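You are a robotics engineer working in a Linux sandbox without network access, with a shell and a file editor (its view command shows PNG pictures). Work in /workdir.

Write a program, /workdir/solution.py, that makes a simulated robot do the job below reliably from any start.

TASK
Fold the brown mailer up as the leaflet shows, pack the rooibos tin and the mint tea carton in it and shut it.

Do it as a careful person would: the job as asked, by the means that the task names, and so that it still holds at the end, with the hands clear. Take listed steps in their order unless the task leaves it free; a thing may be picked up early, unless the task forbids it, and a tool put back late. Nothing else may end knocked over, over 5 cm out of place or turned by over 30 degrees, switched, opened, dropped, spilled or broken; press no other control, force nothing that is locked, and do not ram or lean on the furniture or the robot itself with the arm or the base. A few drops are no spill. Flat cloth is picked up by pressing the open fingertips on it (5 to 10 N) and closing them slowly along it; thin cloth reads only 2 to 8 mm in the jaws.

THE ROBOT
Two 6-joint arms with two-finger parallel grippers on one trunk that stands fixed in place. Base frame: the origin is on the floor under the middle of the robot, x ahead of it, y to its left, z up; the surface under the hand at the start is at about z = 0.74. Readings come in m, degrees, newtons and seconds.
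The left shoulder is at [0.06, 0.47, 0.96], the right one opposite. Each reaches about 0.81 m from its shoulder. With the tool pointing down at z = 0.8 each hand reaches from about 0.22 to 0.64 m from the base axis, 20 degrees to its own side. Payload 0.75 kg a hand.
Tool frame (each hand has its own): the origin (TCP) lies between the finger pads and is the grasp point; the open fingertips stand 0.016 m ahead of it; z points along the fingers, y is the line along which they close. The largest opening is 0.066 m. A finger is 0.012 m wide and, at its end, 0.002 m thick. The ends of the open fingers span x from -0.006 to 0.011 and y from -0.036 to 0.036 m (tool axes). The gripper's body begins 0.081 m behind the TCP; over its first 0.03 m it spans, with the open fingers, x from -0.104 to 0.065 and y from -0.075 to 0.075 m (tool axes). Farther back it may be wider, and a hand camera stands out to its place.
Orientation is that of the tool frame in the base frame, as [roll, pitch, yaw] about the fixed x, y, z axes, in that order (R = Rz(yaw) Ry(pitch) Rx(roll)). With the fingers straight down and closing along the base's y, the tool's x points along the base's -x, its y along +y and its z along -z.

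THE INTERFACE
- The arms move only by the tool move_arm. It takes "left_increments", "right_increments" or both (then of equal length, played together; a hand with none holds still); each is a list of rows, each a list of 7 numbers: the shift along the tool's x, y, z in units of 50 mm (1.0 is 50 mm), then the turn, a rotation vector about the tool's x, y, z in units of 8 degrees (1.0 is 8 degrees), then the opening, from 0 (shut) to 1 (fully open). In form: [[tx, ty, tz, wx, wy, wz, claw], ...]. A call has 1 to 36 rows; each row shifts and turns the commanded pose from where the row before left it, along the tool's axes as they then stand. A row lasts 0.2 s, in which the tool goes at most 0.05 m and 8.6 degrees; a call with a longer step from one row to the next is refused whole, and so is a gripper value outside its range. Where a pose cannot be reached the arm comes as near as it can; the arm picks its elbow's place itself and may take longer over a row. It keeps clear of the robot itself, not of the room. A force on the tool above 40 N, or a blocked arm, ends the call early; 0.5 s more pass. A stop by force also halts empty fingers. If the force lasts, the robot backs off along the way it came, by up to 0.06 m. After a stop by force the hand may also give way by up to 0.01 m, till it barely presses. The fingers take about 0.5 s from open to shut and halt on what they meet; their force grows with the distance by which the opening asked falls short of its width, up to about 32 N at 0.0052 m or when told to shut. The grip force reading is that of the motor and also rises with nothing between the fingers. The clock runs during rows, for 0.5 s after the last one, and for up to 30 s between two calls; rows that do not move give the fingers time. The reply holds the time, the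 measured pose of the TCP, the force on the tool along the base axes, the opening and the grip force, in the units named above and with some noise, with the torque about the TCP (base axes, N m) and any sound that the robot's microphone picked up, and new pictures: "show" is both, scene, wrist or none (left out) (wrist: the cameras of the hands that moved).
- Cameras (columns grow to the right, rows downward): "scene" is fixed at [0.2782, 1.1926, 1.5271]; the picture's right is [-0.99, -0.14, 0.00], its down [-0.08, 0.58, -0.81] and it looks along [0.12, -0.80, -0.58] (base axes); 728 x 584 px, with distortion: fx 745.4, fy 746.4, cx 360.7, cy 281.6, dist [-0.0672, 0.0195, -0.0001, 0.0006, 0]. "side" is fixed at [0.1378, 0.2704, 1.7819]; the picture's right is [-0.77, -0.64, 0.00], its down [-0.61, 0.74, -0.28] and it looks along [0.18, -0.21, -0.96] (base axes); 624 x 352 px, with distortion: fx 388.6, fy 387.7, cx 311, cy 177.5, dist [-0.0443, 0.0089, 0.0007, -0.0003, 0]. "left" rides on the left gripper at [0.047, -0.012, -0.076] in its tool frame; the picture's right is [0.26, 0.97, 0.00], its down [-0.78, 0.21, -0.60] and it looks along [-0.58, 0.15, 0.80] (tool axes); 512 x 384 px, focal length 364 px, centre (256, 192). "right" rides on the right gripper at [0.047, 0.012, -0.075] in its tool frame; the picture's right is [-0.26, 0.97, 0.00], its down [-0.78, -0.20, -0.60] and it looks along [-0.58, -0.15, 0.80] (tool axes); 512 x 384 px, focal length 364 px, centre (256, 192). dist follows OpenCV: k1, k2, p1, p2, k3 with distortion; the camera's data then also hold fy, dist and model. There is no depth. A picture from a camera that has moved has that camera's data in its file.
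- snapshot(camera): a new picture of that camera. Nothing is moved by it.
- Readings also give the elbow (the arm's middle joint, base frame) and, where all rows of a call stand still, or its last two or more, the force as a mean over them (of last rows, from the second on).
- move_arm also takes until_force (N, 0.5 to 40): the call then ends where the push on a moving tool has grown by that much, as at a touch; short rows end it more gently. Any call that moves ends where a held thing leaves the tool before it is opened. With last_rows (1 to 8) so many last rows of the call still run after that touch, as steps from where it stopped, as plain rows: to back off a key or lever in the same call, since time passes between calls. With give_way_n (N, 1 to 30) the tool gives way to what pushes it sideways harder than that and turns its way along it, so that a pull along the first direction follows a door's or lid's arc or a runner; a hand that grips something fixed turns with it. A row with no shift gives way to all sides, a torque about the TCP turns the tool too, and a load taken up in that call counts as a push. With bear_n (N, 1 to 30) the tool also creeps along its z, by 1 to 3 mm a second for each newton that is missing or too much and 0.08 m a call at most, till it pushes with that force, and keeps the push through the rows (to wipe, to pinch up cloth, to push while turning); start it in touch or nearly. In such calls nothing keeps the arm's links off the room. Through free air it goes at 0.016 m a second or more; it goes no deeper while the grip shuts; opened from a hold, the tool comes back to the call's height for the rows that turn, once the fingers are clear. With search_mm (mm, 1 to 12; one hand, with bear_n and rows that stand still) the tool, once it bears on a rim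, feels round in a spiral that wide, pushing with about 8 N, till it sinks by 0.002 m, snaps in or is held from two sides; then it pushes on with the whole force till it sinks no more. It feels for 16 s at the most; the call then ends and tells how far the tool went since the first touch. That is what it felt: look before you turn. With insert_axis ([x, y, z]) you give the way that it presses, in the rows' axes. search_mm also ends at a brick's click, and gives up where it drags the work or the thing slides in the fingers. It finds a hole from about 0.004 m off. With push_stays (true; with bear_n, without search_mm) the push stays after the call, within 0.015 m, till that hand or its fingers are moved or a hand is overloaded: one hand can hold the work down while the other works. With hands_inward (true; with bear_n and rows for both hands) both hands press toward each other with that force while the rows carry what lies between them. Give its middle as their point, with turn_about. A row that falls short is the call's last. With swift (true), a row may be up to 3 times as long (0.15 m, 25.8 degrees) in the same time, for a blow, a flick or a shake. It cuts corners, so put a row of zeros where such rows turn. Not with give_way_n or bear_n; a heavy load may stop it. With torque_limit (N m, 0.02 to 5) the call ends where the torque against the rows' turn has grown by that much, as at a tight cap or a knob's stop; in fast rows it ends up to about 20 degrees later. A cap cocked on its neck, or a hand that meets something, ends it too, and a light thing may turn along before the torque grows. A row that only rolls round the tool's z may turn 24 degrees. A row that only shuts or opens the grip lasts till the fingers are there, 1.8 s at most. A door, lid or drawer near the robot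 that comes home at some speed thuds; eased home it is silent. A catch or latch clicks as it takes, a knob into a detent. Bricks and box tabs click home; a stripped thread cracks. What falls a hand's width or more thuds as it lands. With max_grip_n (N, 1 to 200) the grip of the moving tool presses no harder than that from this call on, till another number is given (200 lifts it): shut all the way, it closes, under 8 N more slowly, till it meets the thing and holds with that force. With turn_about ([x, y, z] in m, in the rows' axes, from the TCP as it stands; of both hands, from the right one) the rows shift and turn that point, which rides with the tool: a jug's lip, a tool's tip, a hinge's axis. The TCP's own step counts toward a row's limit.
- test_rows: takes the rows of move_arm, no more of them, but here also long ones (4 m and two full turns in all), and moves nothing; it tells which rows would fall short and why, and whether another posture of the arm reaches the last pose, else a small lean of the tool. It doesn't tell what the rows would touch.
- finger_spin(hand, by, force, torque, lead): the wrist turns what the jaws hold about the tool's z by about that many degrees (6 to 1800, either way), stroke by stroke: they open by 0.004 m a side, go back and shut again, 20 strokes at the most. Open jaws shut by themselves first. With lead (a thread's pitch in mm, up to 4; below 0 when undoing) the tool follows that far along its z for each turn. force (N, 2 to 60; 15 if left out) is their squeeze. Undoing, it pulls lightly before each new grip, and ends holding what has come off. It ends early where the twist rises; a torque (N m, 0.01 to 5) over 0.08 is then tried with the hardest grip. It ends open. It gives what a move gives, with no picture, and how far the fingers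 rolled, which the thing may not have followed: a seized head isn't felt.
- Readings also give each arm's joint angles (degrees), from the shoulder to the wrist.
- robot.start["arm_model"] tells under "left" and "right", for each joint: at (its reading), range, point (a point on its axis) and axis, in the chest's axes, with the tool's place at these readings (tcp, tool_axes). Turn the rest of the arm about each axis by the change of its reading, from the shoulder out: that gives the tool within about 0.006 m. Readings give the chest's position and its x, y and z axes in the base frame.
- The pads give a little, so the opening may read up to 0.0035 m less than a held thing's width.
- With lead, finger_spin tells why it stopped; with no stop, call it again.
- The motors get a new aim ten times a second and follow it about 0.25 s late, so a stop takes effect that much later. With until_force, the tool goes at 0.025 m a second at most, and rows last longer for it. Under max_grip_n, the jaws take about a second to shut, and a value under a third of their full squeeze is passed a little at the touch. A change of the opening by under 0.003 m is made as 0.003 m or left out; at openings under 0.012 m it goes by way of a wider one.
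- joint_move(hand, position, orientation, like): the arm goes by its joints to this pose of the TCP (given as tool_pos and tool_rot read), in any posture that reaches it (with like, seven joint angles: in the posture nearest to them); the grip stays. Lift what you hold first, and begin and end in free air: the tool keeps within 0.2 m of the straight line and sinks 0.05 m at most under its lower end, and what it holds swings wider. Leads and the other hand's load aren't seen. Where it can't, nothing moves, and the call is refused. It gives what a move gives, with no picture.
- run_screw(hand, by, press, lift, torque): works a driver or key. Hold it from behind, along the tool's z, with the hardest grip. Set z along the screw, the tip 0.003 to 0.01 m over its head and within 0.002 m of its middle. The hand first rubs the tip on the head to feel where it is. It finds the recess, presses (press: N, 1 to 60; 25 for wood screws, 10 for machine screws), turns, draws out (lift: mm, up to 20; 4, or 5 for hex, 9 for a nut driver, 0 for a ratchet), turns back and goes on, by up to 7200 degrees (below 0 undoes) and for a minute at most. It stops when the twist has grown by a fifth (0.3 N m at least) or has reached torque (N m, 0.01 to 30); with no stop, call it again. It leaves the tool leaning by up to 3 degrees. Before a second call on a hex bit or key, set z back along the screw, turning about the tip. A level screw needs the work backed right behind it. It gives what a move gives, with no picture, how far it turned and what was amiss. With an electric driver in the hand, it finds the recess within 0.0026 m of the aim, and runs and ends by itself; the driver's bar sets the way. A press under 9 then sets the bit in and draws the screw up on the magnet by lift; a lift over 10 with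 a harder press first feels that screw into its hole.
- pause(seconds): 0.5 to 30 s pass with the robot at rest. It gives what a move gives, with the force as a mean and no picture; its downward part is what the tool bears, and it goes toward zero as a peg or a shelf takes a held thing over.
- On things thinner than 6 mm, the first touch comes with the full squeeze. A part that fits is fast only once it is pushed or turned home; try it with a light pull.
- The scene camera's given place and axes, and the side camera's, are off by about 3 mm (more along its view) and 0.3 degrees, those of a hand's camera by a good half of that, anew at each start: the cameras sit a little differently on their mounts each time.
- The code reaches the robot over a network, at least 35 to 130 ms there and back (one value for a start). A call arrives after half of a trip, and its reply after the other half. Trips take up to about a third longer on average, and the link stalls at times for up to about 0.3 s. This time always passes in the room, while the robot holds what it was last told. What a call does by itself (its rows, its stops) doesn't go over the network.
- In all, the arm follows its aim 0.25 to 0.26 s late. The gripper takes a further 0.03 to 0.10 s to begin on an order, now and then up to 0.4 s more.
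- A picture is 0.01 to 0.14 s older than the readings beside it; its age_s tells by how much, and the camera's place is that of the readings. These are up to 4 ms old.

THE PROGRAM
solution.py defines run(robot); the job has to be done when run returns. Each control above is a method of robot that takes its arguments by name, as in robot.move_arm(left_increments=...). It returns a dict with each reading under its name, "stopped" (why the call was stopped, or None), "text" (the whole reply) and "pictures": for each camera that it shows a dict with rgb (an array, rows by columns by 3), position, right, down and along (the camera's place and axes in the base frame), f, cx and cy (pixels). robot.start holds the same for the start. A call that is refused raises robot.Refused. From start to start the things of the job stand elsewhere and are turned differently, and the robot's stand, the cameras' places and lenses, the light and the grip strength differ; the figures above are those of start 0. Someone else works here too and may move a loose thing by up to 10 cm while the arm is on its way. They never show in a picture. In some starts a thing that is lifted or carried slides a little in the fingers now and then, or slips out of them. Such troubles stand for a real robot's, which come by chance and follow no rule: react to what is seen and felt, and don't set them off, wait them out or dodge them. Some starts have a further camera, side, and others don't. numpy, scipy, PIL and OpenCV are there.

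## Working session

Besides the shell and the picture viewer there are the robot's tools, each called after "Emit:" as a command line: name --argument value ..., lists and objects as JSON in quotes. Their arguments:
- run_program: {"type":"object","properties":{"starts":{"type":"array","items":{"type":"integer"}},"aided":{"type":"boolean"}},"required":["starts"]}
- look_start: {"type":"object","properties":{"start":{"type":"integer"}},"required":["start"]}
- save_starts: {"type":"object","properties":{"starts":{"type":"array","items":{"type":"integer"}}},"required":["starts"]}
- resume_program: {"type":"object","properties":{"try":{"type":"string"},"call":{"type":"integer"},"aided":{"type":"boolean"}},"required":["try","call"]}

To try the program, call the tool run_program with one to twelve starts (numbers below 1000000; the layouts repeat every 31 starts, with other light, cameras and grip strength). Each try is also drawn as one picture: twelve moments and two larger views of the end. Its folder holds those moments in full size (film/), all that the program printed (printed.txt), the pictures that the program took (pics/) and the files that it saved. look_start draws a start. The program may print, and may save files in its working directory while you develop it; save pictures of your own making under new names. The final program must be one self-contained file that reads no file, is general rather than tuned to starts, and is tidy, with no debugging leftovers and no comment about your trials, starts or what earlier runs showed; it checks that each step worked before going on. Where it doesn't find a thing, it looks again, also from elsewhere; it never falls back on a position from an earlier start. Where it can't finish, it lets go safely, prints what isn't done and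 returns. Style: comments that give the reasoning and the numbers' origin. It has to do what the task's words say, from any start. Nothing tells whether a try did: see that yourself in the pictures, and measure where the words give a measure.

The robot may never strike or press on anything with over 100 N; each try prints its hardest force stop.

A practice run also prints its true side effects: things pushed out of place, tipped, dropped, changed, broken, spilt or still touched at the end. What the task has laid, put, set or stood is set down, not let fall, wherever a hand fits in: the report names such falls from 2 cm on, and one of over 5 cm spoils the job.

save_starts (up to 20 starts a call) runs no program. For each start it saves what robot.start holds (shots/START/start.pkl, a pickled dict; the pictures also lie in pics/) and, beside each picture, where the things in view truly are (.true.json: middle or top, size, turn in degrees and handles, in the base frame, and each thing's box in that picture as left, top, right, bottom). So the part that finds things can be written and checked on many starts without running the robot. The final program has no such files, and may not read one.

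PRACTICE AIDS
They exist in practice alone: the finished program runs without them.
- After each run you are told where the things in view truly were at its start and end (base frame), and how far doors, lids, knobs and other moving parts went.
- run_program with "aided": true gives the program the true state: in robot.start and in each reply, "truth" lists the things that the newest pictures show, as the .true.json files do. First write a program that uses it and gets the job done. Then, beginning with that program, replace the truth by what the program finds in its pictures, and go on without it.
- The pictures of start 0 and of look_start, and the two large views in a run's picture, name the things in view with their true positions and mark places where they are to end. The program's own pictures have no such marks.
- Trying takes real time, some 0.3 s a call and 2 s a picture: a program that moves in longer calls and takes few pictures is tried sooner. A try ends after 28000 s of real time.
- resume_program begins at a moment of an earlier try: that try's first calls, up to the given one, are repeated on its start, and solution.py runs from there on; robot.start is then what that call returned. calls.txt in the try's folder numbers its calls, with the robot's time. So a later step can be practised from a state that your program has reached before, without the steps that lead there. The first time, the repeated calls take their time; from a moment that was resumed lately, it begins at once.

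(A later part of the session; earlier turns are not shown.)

```bash
cd /workdir; cat dev/base.py dev/ctl.py
```

```text
import numpy as np, cv2, pickle, time
from scipy.spatial.transform import Rotation as Rot
np.set_printoptions(precision=4, suppress=True, linewidth=200)
SIDES=('left','right')
X,Y,Z=np.eye(3)
def pose(p,R=np.eye(3)):
    T=np.eye(4); T[:3,:3]=R; T[:3,3]=p; return T
def unit(v):
    v=np.asarray(v,float); return v/np.linalg.norm(v)
def frame(z,x=None,y=None):
    z=unit(z)
    if x is not None:
        x=unit(np.asarray(x,float)-z*np.dot(x,z)); y=np.cross(z,x)
    else:
        y=unit(np.asarray(y,float)-z*np.dot(y,z)); x=np.cross(y,z)
    return np.array([x,y,z]).T
def rv(axis,deg): return cv2.Rodrigues(unit(axis)*np.radians(deg))[0]
def rotvec(R): return Rot.from_matrix(R).as_rotvec()
DOWN=frame([0,0,-1],x=[-1,0,0])
def read_pose(r,s): return pose(r[s+'_tool_pos'],Rot.from_euler('xyz',r[s+'_tool_rot'],degrees=True).as_matrix())
def between(A,B,t):
    return pose(A[:3,3]*(1-t)+B[:3,3]*t,A[:3,:3]@cv2.Rodrigues(rotvec(A[:3,:3].T@B[:3,:3])*t)[0])
def gap(A,B):
    return np.linalg.norm(A[:3,3]-B[:3,3]),np.degrees(np.linalg.norm(rotvec(A[:3,:3].T@B[:3,:3])))
def row(A,B,g):
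    D=np.linalg.inv(A)@B
    return [*(D[:3,3]/0.05),*(np.degrees(rotvec(D[:3,:3]))/8),float(g)]
def at(p,R,tip): return pose(np.asarray(p,float)-R@np.asarray(tip,float),R)
def mirror(T):
    M=np.diag([1,-1,1.]); return pose(M@T[:3,3],M@T[:3,:3]@M)
def sided(h,T): return T if h=='left' else mirror(T)
def other(h): return 'right' if h=='left' else 'left'
def tilt(az,deg,yaw):
    """Fingers down, turned by yaw, then leant by deg so that they point toward azimuth az."""
    return rv([np.sin(np.radians(az)),-np.cos(np.radians(az)),0],deg)@rv(Z,yaw)@DOWN
def shifted(T,d): return pose(T[:3,3]+d,T[:3,:3])
class Failed(Exception): pass
NONE=np.zeros(3); TIP=np.array([.003,0,.0164]); STIFF=np.degrees([2.8,4.6,4.0,1.4,.9,.3])
def lead(chain,q,way):
    """Degrees by which a joint's aim must lead it, going up (+1), down (-1) or standing (0)."""
    _,_,P=chain.fk(q,True); r=np.hypot(*(P[[2,4]]-P[1])[:,:2].T); load=(r[0]*.85+r[1]*1.25)*9.81-6.9
    up=np.array([.17,.75-.15*load,.45,.15,.1,.15]); down=np.array([-.17,-1.58-.25*load,-.48,-.22,-.38,-.12])
    return np.radians((up+down)/2+way*(up-down)/2)
class Arm:
    def __init__(s,name,start,world):
        s.name,s.chain,s.world=name,world.chain[name],world; s.read(start)
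        s.cmd=read_pose(start,name); s.q=s.qm.copy(); s.way=np.zeros(6); s.trim=np.zeros(6); s.push=NONE; s.grip=round(s.width/.066,2)
    def read(s,r):
        s.qm=s.chain.ik(read_pose(r,s.name),read_q(r,s.name)); s.width=r[s.name+'_gripper_width']; s.force=np.array(r[s.name+'_contact_force']); s.moment=np.array(r[s.name+'_moment'])
    @property
    def off(s): return s.world.x[s.world.OFF[s.name]]
    @property
    def now(s): return s.chain.fk(s.qm+s.off)
    @property
    def aim(s): return s.chain.fk(s.q+s.off)
    def last(s,rows): return rows[-1] if rows else (s.q,s.grip,s.push)
    def line(s,targets,grip=None,v=.025,turn=6,after=None,push=None):
        """Rows (joint angles, opening, force to exert) along straight lines through the given true poses."""
        out=list(after or []); q,g,F=s.last(out); g=g if grip is None else grip; A=s.chain.fk(q+s.off); q=q+s.off
        targets=targets if isinstance(targets,list) else [targets]
        for B,G in zip(targets,np.broadcast_to(F if push is None else push,(len(targets),3))):
            d,a=gap(A,B); n=max(1,int(np.ceil(max(d/v,a/turn,np.linalg.norm(G-F)/5)-1e-6)))
            for k in range(n):
                T=between(A,B,(k+1)/n); q=s.chain.ik(T,q)
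                if gap(s.chain.fk(q),T)[0]>2e-4 or s.chain.room(q-s.off)<2: raise Failed(f'{s.name} hand cannot reach {T[:3,3].round(3)} {np.degrees(q).round()}')
                out.append((q-s.off,g,F+(G-F)*(k+1)/n))
            A,F=B,G
        return out
    def swing(s,T,grip=None,v=.04,after=None):
        """Rows to a pose, by even turns of the joints; slower toward the end so that the arm does not overrun."""
        out=list(after or []); q0,g,_=s.last(out); g=g if grip is None else grip
        q1=s.chain.posture(T)-s.off
        if gap(s.chain.fk(q1+s.off),T)[0]>2e-4 or s.chain.room(q1)<2: raise Failed(f'{s.name} hand cannot reach {T[:3,3].round(3)} {np.degrees(q1).round()}')
        F=[s.chain.fk(q0+(q1-q0)*t) for t in np.linspace(0,1,9)]; n=int(np.ceil(8*max(max(d/v,a/7) for d,a in map(gap,F,F[1:]))))
        steps=np.cumsum([.5]+[1]*max(n-1,0)+[.5,.2]); return out+[(q0+(q1-q0)*t/steps[-1],g,NONE) for t in steps]
    def stay(s,n=1,grip=None,after=None):
        out=list(after or []); q,g,F=s.last(out); return out+[(q,g if grip is None else grip,F)]*n
    def poses(s,rows):
        """The poses to command so that the joints, held back by their friction and their load, pass through the rows."""
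        out=[]; there=(s.q if s.push.any() else s.qm).copy(); A=s.cmd
        for q,g,F in rows:
            T,J,_=s.chain.fk(q,True); load,more=(J.T@np.r_[f,np.cross(T[:3,:3]@TIP,f)]/STIFF for f in (F,F-s.push))
            move=abs(q-there)>np.radians(.08); way=np.where(move,np.sign(q-there),np.where(abs(more)>np.radians(.08),np.sign(more),s.way))
            s.trim[way!=s.way]=0; s.way=way; there[move]=q[move]
            B=s.chain.fk(q+lead(s.chain,q,s.way)+s.trim+load); d,a=gap(A,B); n=int(np.ceil(max(d/.049,a/7.9,1e-9)))
            out.append([(between(A,B,(k+1)/n),g) for k in range(n)]); A=B; s.q,s.grip,s.push=q,g,F
        return out
class Bot:
    def __init__(s,robot):
        s.robot=robot; s.r=robot.start; s.n=0; s.log=[]
        if STATE:
            s.__dict__.update(pickle.loads(STATE)); s.W=World({h:Chain(ARM[h]) for h in SIDES}); s.W.__dict__.update(s.w)
            s.arm={h:Arm(h,s.r,s.W) for h in SIDES}
            for h in SIDES: s.arm[h].__dict__.update(s.a[h])
        else:
            s.W=World({h:Chain(robot.start['arm_model'][h]) for h in SIDES}); s.arm={h:Arm(h,s.r,s.W) for h in SIDES}
        s.left,s.right=s.arm['left'],s.arm['right']
    def took(s,r,tag,hands=()):
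        s.r=r; s.n+=1
        for a in s.arm.values(): a.read(r)
        B=inv(s.W.box())
        for h in hands:
            a=s.arm[h]; M=B@a.now; C=B@a.aim
            print(f"#{s.n} {tag} {h[0]}",*(M[:3,3]*1e3).round().astype(int),'e',*((M[:3,3]-C[:3,3])*1e3).round().astype(int),'F',*a.force.round().astype(int),f'w{a.width*1e3:.0f}',(r['stopped'] or '')[:60],end='| ')
        odd={k:v for k,v in r.items() if not k.startswith(('left_','right_','chest')) and k not in ('clock','text','pictures','truth','stopped') and 'allow a turn' not in k}
        if odd: print('  ODD',odd)
        if r.get('truth') and r['pictures']: print(angles(r))
        elif hands: print()
        s.log.append(dict(tag=tag,r=r,n=s.n)); s.note()
    def note(s):
        if not s.log: return
        s.log[-1]['state']=pickle.dumps(dict(w={k:v for k,v in s.W.__dict__.items() if k!='chain'},a={h:{k:v for k,v in a.__dict__.items() if k not in ('chain','world')} for h,a in s.arm.items()},n=s.n,**{k:v for k,v in s.__dict__.items() if k.startswith('m_')}))
    def run(s,left=None,right=None,tag='',**kw):
        plans={h:list(p) for h,p in (('left',left),('right',right)) if p}; n=max(map(len,plans.values()))
        s.check(plans,n,tag)
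        P={h:s.arm[h].poses(p+[p[-1]]*(n-len(p))) for h,p in plans.items()}; flat={h:[] for h in P}
        for i in range(n):
            m=max(len(P[h][i]) for h in P)
            for h in P: flat[h]+=P[h][i]+[P[h][i][-1]]*(m-len(P[h][i]))
        n=len(next(iter(flat.values())))
        for i in range(0,n,36):
            args=dict(kw)
            if i+36<n: args.pop('show',None)
            for h in P:
                a=s.arm[h]; args[h+'_increments']=rows=[]
                for B,g in flat[h][i:i+36]: rows.append(row(a.cmd,B,g)); a.cmd=B
            r=s.robot.move_arm(**args); s.took(r,tag,P if i+36>=n or r['stopped'] else ())
            if r['stopped'] or any('out of reach' in k for k in r): raise Failed(f"stopped: {r['stopped']}")
        return r
    def check(s,plans,n,tag):
        worst={}
        for i in range(n):
            H=[]
            for h,a in s.arm.items():
                q,g,_=plans[h][min(i,len(plans[h])-1)] if h in plans else a.last([]); T=a.chain.fk(q+a.off); H+=[T,g*.066]
                p=apply(T,hand_points(g*.066)); d=np.maximum(p[:,0]-.178,np.maximum(p[:,2]-.833,.783-p[:,2])).min()
                worst[h+' stand']=min(worst.get(h+' stand',1),d); worst[h+' table']=min(worst.get(h+' table',1),p[:len(BULK)*len(_CORNERS),2].min()-TABLE)
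            worst['hands']=min(worst.get('hands',1),spacing(*H))
        for k,d in worst.items():
            if d<.008: print(f'   CLOSE {tag}: {k} {d*1e3:.0f}')
            if d<-.002: raise Failed(f'{tag}: {k} would collide {s.W.x[36:39]}')
    def views(s,names=None):
        return [s.W.view(n,p,*((s.arm[n].qm,s.arm[n].width) if n in SIDES else ())) for n,p in s.r['pictures'].items() if names is None or n in names]
    def look(s,names=None,wide=False):
        out=[s.W.look([v],wide) for v in s.views(names)]; print('    look',out,(s.W.x[s.W.BOX]*[1e3,1e3,57.3]).round(1)); s.note(); return out
    def settle(s,hands,tol=.0012,n=3,**kw):
        for _ in range(n):
            P={}
            for h in hands:
                a=s.arm[h]
                if gap(a.now,a.aim)[0]>tol:
                    e=a.q-a.qm; a.trim+=.7*e*(np.sign(e)==a.way); P[h]=a.stay(1)
            if not P: break
            s.run(**P,tag='settle',**kw)
    def calibrate(s):
        W=s.W; V=s.views()
        for v in V:
            if v.name in SIDES: W.mount_from_fingers(v)
        F=[v for v in V if v.name not in SIDES]; W.find_blank(F)
        for v in F: W.look([v])
        for k,(p,az,deg,yaw) in enumerate(CAL):
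            B=W.box(); P={h:s.arm[h].stay(2,after=s.arm[h].swing(B@sided(h,pose(p,tilt(az,deg,yaw))),1)) for h in SIDES}
            s.run(**P,show='wrist',tag='cal'); s.look(wide=k<2)
CAL=[((-.04,.16,.2),0,0,-20),((.02,.17,.13),180,20,-10),((-.04,.14,.09),0,0,10),((.02,.2,.1),-90,20,-20),((-.01,.21,.13),0,0,-75),((.08,.18,.13),0,0,-125)]
```

```bash
cd /workdir; cat dev/steps.py; echo -----; cat dev/e28.py; echo ----; cat dev/e26.py; echo ---; cat dev/e25.py; echo; cat dev/devrun.py
```

```text
def PAD(w=.066,k=1): return np.array([.003,k*w/2,.0164])
def cs(a): return np.cos(np.radians(a)),np.sin(np.radians(a))
def card(**deg): return fold(np.radians([deg.get(n,deg.get(n[:-1],0)) for n in FLAPS]))
def level(az): return np.array([*cs(az),0])
SHOW='both'
class Hand:
    """One arm, spoken to in the box's frame as if it were the left one."""
    def __init__(s,b,h): s.b,s.h,s.a=b,h,b.arm[h]; s.S='L' if h=='left' else 'R'
    def world(s,T): return s.b.W.box()@sided(s.h,T)
    def box(s,T): return sided(s.h,inv(s.b.W.box())@T)
    def vec(s,F): return np.asarray(F,float)*[1,sign(s.h),1]@s.b.W.box()[:3,:3].T
    @property
    def now(s): return s.box(s.a.now)
    @property
    def aim(s): return s.box(s.a.aim)
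    def line(s,Ts,w=None,push=None,**kw):
        return s.a.line([s.world(T) for T in (Ts if isinstance(Ts,list) else [Ts])],None if w is None else w/.066,push=None if push is None else s.vec(push),**kw)
    def swing(s,T,w=None,**kw): return s.a.swing(s.world(T),None if w is None else w/.066,**kw)
    def stay(s,n=1,w=None,after=None): return s.a.stay(n,None if w is None else w/.066,after)
    def run(s,rows,tag='',**kw): return s.b.run(**{s.h:rows},tag=tag,**{'show':SHOW,**kw})
def press(H,T,force=20):
    H.run(H.line(T,push=-force*Z,after=H.line([shifted(T,Z*.006),T],v=.01)),'press')
def let_go(H,*Ts):
    H.run(H.line(list(Ts),after=H.line(H.aim,push=NONE)),'let go')
def pry_pose(edge,out,k,z,gap=.005,lean=8): return at(np.r_[edge,z]+level(out)*gap,tilt(out+180,lean,out-90*k),PAD(.066,k))
def pry(H,edge,out,k,r,top=45,force=7,lean=8):
    o=level(out); T=pry_pose(edge,out,k,0,-.004,lean)
    rows=H.line([pry_pose(edge,out,k,z,.006,lean) for z in (.006,0)],.066,push=[NONE,-4*Z],v=.006)
    H.run(H.stay(2,after=H.line(T,push=-4*Z-o*force,v=.003,after=H.stay(1,after=rows))),'feel')
    d=(apply(H.now,PAD(.066,k))-np.r_[edge,0]); print('    edge at',(d*1e3).round(1)); T=pry_pose(edge,out,k,0,d@o-.001,lean)
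    rows=H.line(T,push=-Z-o*force)
    for a in np.r_[1,4,np.arange(9,top+1,6)]:
        c,s=cs(a); rows=H.line(shifted(T,o*r*(c-1)+Z*r*s),push=-force*(o*c+Z*s)+1.5*(Z*c-o*s),after=rows)
    H.run(H.stay(10,after=rows),'pry')
    H.run(H.line([shifted(H.aim,o*.012),shifted(H.aim,o*.035)],push=NONE),'free')
def lid_grip(a,u,y,gam,eps,w,off=0):
    M=card(back=a)['lid']; (cg,sg),(ce,se)=cs(gam),cs(eps); n=M[:3,2]
    return at(apply(M,[.0565+u,y,-THICK/2-off]),frame(-(ce*(cg*M[:3,1]+sg*M[:3,0])+se*n),y=n*ce-se*M[:3,1]),PAD(w,-1))
WATCH=pose([0,.25,.12],tilt(-90,25,-90))
def watch(b,L,R,sigma=None,**deg):
    b.run(left=L.stay(2,after=L.swing(WATCH,.066)),right=R.stay(2,after=R.swing(WATCH,.066)),tag='watch',show='both'); see(b,**deg)
def see(b,loose=.006,**deg):
    b.W.loosen(loose,loose*400); b.W.expect(8,**deg); b.look(SIDES)
    print('    est',' '.join(f'{n}={b.W.angle(n):.0f}' for n in FLAPS if abs(b.W.angle(n))>1.5))
def drag(H,T,to,force=12):
    """Press the card with both open fingertips at T and slide it until the box lies at the pose to."""
    b=H.b; press(H,T,force); A=H.world(T); D=to@inv(b.W.box()); E=D@A; way=unit(E[:3,3]-A[:3,3])
    b.run(**{H.h:H.a.line(E,push=force*(.4*way-Z),v=.012,turn=3)},tag='drag')
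    b.W.x[b.W.BOX]=*to[:2,3],np.arctan2(to[1,0],to[0,0])
SWEEP=np.array([(72,-28,20,40),(41,-26,15,40),(43,-3,15,40),(41,13,16,40),(32,27,19,37),(18,37,28,30),(2,40,36,24),(-14,38,37,23)])
def ear_poses(b,wall):
    k=1 if wall=='back' else -1; lean=lambda dy:1/np.tan(np.radians(np.interp(dy,[18,41],[89,b.W.angle(wall)])))
    return lambda dy,n,z,slope,w=50:at(np.array([k*(56.5+z*lean(dy)-n+w/2),95+dy,z])/1e3,tilt(-90,90-(slope if k>0 else 40),-90),TIP)
def fold_ear(H,wall):
    b=H.b; P=ear_poses(b,wall); dy,n,z,slope=SWEEP[-1]
    H.run(H.line([P(*p) for p in SWEEP[:2]],.05,v=.015),'behind')
    H.run(H.line([P(*p) for p in SWEEP[2:5]],v=.006),'sweep')
    H.run(H.line([P(*p) for p in SWEEP[5:]],v=.006),'sweep')
    rows=None
    for t in np.linspace(1,0,8)[1:]: rows=H.line(P(dy,n*t,z,slope,50*t),.05*t,after=rows)
    H.run(H.stay(15,after=rows),'pinch')
    H.run(H.line([P(10,36,z,slope,60),P(70,36,z+10,slope+8,60)],v=.015,after=H.line(P(dy,36,z,slope,60),.06,v=.002)),'out')
HOLD=at([-.012,.02,.003],tilt(0,0,180),TIP)
def hold(H,T,force=24):
    press(H,T,force)
    for _ in range(2):
        m=H.a.now[:3,0]@H.a.moment; print('    lever',round(m,2))
        if abs(m)<.4: break
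        H.b.run(**{H.h:H.a.stay(1,after=H.a.line(H.a.aim@pose(TIP,rv(X,m/.8))@pose(-TIP)))},tag='level')
def up(T,z=.05,y=0,x=0): return shifted(T,np.array([x,y,z]))
ROLL=np.array([(0,20,45,0,-100,0),(15,33,45,0,-100,0),(30,43,45,0,-105,0),(48,52,36,3,-130,0),(68,62,25,9,-160,24),(84,76,20,17,-180,56),(90,95,18,27,-180,56),(91,120,15,35,-180,48),(91,145,10,38,-180,33),(91,165,6,38,-180,19),(91,180,3,38,-180,8.4)])
def roll_pose(a,psi,lean,pitch,yaw,w,x=.03):
    M=card(outer=a,top=psi/3,inner=psi*2/3)['innerL']; c,s=cs(max(a+psi,65)); off=np.interp(a+psi,[100,185,230],[.0052,.003,.0016])
    p=apply(M,[x,.2286,0])+np.array([0,off*s-.017*c,-off*c-.017*s]); R=rv(X,-lean)@tilt(0,pitch,yaw)
    return at(p,R,PAD(w/1e3,-np.sign(R[1,1])))
ROLL_HOLD=at([-.005,.042,.003],tilt(-90,14,180),TIP)
def leave(H): H.run(H.swing(WATCH,.066,after=H.line([H.aim,up(H.aim,.075),up(H.aim,.1,.1)],push=NONE)),'leave')
def lift(H,z=.02): H.run(H.line([H.aim,up(H.aim,z)],push=NONE),'lift')
def come(H,T,w): H.run(H.line(up(T,.03),after=H.line(up(T,.085),after=H.swing(up(T,.1,.1),w))),'come')
def ears(H):
    b=H.b; P=ear_poses(b,'front'); H.run(H.swing(up(P(*SWEEP[0]),.03),.05),'over'); fold_ear(H,'front')
    P=ear_poses(b,'back'); H.run(H.line([up(P(*SWEEP[0]),.03,.02)]),'over'); fold_ear(H,'back')
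    H.run(H.swing(WATCH,.066),'watch')
def bend(a):
    N=.42*np.radians(.45*a)/.084; c,s=cs(a); P=min(12,N*s/max(-c,1e-3))
    return N*np.array([-s,0,c])-P*np.array([c,0,s])
def back_wall(L,R):
    b=L.b; edge=(.186,.1413); T=at([.17,.03,.003],tilt(-90,12,90),TIP)
    b.run(**{L.h:L.swing(pry_pose(edge,90,1,.03),.066),R.h:R.swing(up(T),0)},show='both',tag='over')
    press(R,T)
    pry(L,edge,90,1,.0543,52)
    Hd=at([-.01,0,.003],tilt(0,0,180),TIP); T=lid_grip(0,.095,.165,0,35,.066,-.008)
    b.run(**{L.h:L.swing(up(T,.08,.03,-.02),after=L.line(up(L.aim,.05,.04,-.04))),R.h:R.swing(up(Hd,.04),.066,after=R.line([R.aim,up(R.aim,.06,.02,-.02)],push=NONE))},tag='turn',show='both')
    see(b,**{'wing'+L.S:28}); press(R,Hd)
    L.run(L.line([T],v=.015),'behind')
    L.run(L.line([lid_grip(0,.09,.125,0,35,.066,-.005),lid_grip(0,.086,.102,0,35,.066,-.005)],v=.008),'under')
    K=np.array([(0,.086,.102,0,35,.066),(15,.084,.087,15,33,.066),(30,.084,.08,22,24,.05),(45,.084,.079,25,14,.03),(60,.084,.079,25,6,.016),(80,.084,.079,25,0,.014)])
    P=lambda a:[np.interp(a,K[:,0],K[:,i]) for i in range(6)]
    for a0,a1 in ((3,30),(33,80)):
        rows=None
        for a in np.arange(a0,a1+1,3): rows=L.line(lid_grip(*P(a)),P(a)[5],after=rows,v=.008,push=card(back=a)['back'][:3,2]*np.interp(a,[0,20,40,80],[0,1.8,1.8,3.5]))
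        L.run(rows,f'a{a1}')
    G=lambda a,w=THICK,y=.079:lid_grip(a,.084,y,25+3*max(a-110,0)/36,np.interp(a,[110,130,146],[0,-8,-18]),w)
    L.run(L.line(G(84,.014),push=bend(84)*X),'up'); L.run(L.stay(2,0,after=L.line(G(84),0)),'grasp')
    L.run(L.line(G(86),push=bend(86)),'down')
    R.run(R.swing(WATCH,after=R.line([R.aim,up(R.aim,.03),up(R.aim,.08,.22,-.01)],push=NONE)),'leave')
    for A in ((90,95,100,105,110),(115,120,125,130),(134,138,142,145,147)):
        L.run(L.line([G(a) for a in A],push=[bend(a) for a in A]),f'a{A[-1]}')
    for _ in range(3): L.run(L.stay(30),'wait')
    A=np.arange(140,89,-10); L.run(L.line([G(a) for a in A],push=[bend(a)*max(.3,(a-88)/58) for a in A]),'back')
    L.run(L.stay(2,.04,after=L.line(L.aim,push=NONE)),'open')
    L.run(L.line(L.aim@pose([0,0,-.08])),'out')
    b.run(**{L.h:L.swing(WATCH,.066),R.h:R.stay(1)},tag='watch',show='both'); see(b,**{'back':85,'wing'+L.S:3,'lid':0})
def front_wall(L,R):
    b=L.b; Hd=at([.034,.042,.003],tilt(0,20,180),TIP); mid=at([-.022,0,.003],tilt(0,0,-90),TIP)
    R.run(R.line(up(mid,.03),after=R.line(up(mid,.08,.12),v=.04)),'over')
    drag(R,mid,pose([.44,0,TABLE]))
    edge=(-.119,.07)
    R.run(R.line([R.aim,up(mid,.08,.08,-.06),up(Hd,.08,.04,-.05),up(Hd,.04,0,-.01)],push=NONE,turn=7.5),'over'); L.run(L.line(pry_pose(edge,180,1,.05),after=L.swing(up(pry_pose(edge,180,1,.08),0,.12))),'over'); see(b)
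    press(R,Hd,21)
    pry(L,edge,180,1,.0625,55,7.5)
    P=front_pose
    def F(a): c,s=cs(a); N=.42*np.radians(max(.45*a,15))/.048; return N*np.array([s,0,c])+np.interp(a,[70,125,150],[0,.7,.5])*N*np.array([c,0,-s])
    L.run(L.line([P(12,.066),P(14,.052),P(28)],v=.012,after=L.swing(up(P(12,.066),.06,.03),.012,after=L.line(up(L.aim,.03,.03)))),'under')
    for A in ((36,44,52,60,68,76,84,92),(100,108,116,124),(130,136,142,146,150)): L.run(L.line([P(a) for a in A],push=[F(a) for a in A]),f'a{A[-1]}')
    for _ in range(3): L.run(L.stay(30),'wait')
    A=(140,128,116,104,92,80); L.run(L.line([P(a) for a in A],push=[F(a)*max(0,a-90)/62 for a in A]),'back')
    L.run(L.line([up(L.aim,.02,0,-.015),up(L.aim,.08,.04,-.015)]),'up'); lift(R,.075)
    watch(b,L,R,front=86,back=None)
def against(p,n,R,w):
    """The pose in which the fingertips' end just touches, at p, a face with the normal n."""
    m=n@R; return at(p+n*(.0048*abs(m[0])+(w/2+.0033)*abs(m[1])),R,TIP)
def front_pose(a,r=.048):
    lean=np.interp(a,[40,110],[0,25]); M=card(front=a)['front']; R=rv(X,-lean)@tilt(0,np.interp(a,[30,90],[35,42]),-lean)
    if a<30: return at(apply(M,[-.0565-r,.07,-THICK/2]),R,[-.0017,0,.0164])
    return against(apply(M,[-.0565-r,.07,-THICK/2]),-M[:3,2],R,.012)
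def all_ears(L,R):
    b=L.b; come(R,HOLD,.066); drag(R,HOLD,pose([.41,0,TABLE]),15)
    b.run(**{R.h:R.line([R.aim,up(R.aim,.02)],push=NONE),L.h:L.stay(1)},tag='off',show='both'); see(b); hold(R,HOLD)
    ears(L); leave(R); watch(b,L,R,fearL=98,bearL=98,front=None,back=None); come(L,HOLD,.066); hold(L,HOLD)
    ears(R); b.W.expect(3,fearR=98,bearR=98,back=84)
    lift(L); L.run(L.line(up(ROLL_HOLD,.02),0),'shift'); press(L,ROLL_HOLD,22)
def roll(H):
    b=H.b; edge=(-.012,.2286); H.run(H.swing(pry_pose(edge,90,-1,.03),.066),'over'); see(H.b)
    pry(H,edge,90,-1,.067,57); see(H.b,.002,**{'inner'+H.S:14,'top'+H.S:5})
    T=roll_pose(*ROLL[0]); H.run(H.line([up(T,.004,.025),up(T,0,.008),T],v=.008,after=H.swing(up(T,.05,.04),0)),'under')
    for i,j in ((0,4),(4,6),(6,8),(8,10)):
        rows=None
        for t in np.arange(i,j,.25)+.25:
            k=[np.interp(t,np.arange(len(ROLL)),c) for c in ROLL.T]; rows=H.line(roll_pose(*k),k[5]/1e3 if t!=9.75 else .012,after=rows,v=.008)
        H.run(rows,f'roll{j}')
    H.run(H.stay(10),'pinch')
EDGE=np.array([.0078,0,.0164])
RAISE=np.array([(0,20,15,50),(15,33,17,50),(30,43,20,52),(48,47,28,60),(68,47,37,70),(88,47,45,78),(91,70,48,80)])
def raise_pose(a,psi,d,lean,x=-.01):
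    R=tilt(-90,lean,-90); c,s=cs(max(a+psi,110-lean)); n=np.array([0,s,-c])
    return at(apply(card(outer=a,top=psi/4,inner=psi*3/4)['innerL'],[x,.2286,0])-d/1e3*np.array([0,c,s])+n*(THICK/2+.0048*abs(n@R[:,0])),R,TIP)
def ridge_pose(y,z,lean=80,x=-.01): return at([x,y,z],tilt(-90,lean,-90),EDGE)
def push_pose(psi,r=.048,x=-.01):
    M=card(outer=91,top=60,inner=psi-61)['innerL']
    return against(apply(M,[x,.1681+r,-THICK/2]),-M[:3,2],tilt(90,np.interp(psi,[110,170],[14,27]),180),0)

CAGE=np.array([(134,98,28,14,66),(90,92,26,16,66),(70,78,24,21,66),(64,64,20,27,66),(58,61,17,31,46),(57,46,15,35,46),(69,35,10,38,32),(80,30,6,38,19),(90,29,3,38,9)])
def cage_pose(y,z,lean,pitch,w,x=.03): return at([x,y/1e3,z/1e3],rv(X,-lean)@tilt(0,pitch,180+np.interp(z,[78,98],[0,22])),PAD(w/1e3,1))
def key(K,t): return [np.interp(t,np.arange(len(K)),c) for c in K.T]
-----
def job(b):
    O,H=Hand(b,'left'),Hand(b,'right')
    T=cage_pose(*CAGE[0]); H.run(H.line(T,after=H.swing(up(T,.01,.03),.066),v=.01),'cage')
    for i,j in ((0,3),(3,4),(4,6),(6,7),(7,8)):
        rows=None
        for t in np.arange(i,j,.25)+.25: k=key(CAGE,t); rows=H.line(cage_pose(*k),k[4]/1e3 if t!=7.75 else .012,after=rows,v=.008)
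        H.run(rows,f'roll{j}'); print('   ',b.r['right_grasp_force'])
    H.run(H.stay(4,0),'pinch')
    for w in (.012,.015,.018): H.run(H.stay(3,w),f'open{w}')
    H.run(H.line(up(H.aim,.07,0,-.05),after=H.stay(3,.03)),'off')
----
def job(b):
    O,H=Hand(b,'left'),Hand(b,'right')
    T=roll_pose(*ROLL[0],x=-.005); H.run(H.line([up(T,.004,.025),up(T,0,.008),T],v=.008,after=H.swing(up(T,.05,.04),0)),'under')
    K=lambda t:raise_pose(*[np.interp(t,np.arange(len(RAISE)),c) for c in RAISE.T])
    rows=H.line([roll_pose(*[np.interp(t,np.arange(len(ROLL)),c) for c in ROLL.T],x=-.005) for t in np.arange(0,2,.25)+.25],v=.008)
    H.run(H.line([K(t) for t in np.arange(2,3,.25)+.25],v=.008,after=rows),'raise3')
    for i,j in ((3,5),(5,6)):
        H.run(H.line([K(t) for t in np.arange(i,j,.25)+.25],.062,v=.008),f'raise{j}')
    for y,z,fy,fz in ((.083,.0715,3,6),(.082,.071,6,10),(.080,.070,8,14),(.079,.068,6,18),(.078,.067,3,22)):
        H.run(H.stay(3,after=H.line(ridge_pose(y,z),push=np.array([0,-fy,-fz]))),f'ridge{fz}'); print('   ',H.a.moment,(apply(H.now,EDGE)*1e3).round(1))
---
def job(b):
    L,R=Hand(b,'left'),Hand(b,'right')
    front_wall(L,R); all_ears(L,R); roll(R)

def short(n): return ''.join(w[0] for w in n.replace('brown mailer ','').split())
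TRUE={'front wall':'front','back wall':'back','lid':'lid','lid flap':'tuck','tuck flap':'tuck'}
for _s,_S in (('left','L'),('right','R')): TRUE.update({f'{_s} front ear':'fear'+_S,f'{_s} back ear':'bear'+_S,f'{_s} lid wing':'wing'+_S,f'{_s} outer wall':'outer'+_S,f'{_s} wall top':'top'+_S,f'{_s} inner wall':'inner'+_S})
def true_angles(r): return {TRUE.get(t['name'][13:],t['name']):t['now'] for t in r.get('truth',[]) if 'now' in t and t['name'].startswith('brown')}
def angles(r):
    m={t['name']:t for t in r.get('truth',[])}.get('brown mailer')
    return (f"T {m['centre'][0]*1e3:.0f} {m['centre'][1]*1e3:.0f} {m['yaw']+90:.0f}{' TILT%d'%m['tilt'] if m['tilt'] else ''} " if m else 'T ')+' '.join(f"{k}={t:.0f}" for k,t in sorted(true_angles(r).items()) if abs(t)>1.5)
import sys, traceback
def run(robot):
    old=sys.stdout; sys.stdout=open('out.txt','w'); b=None
    try: b=Bot(robot); job(b)
    except Exception as e: print('EXC',repr(e)[:200],[f'{f.name}:{f.lineno}' for f in traceback.extract_tb(e.__traceback__)][1:6])
    finally:
        if b: pickle.dump(b.log,open('log.pkl','wb'))
        sys.stdout.close(); sys.stdout=old
```

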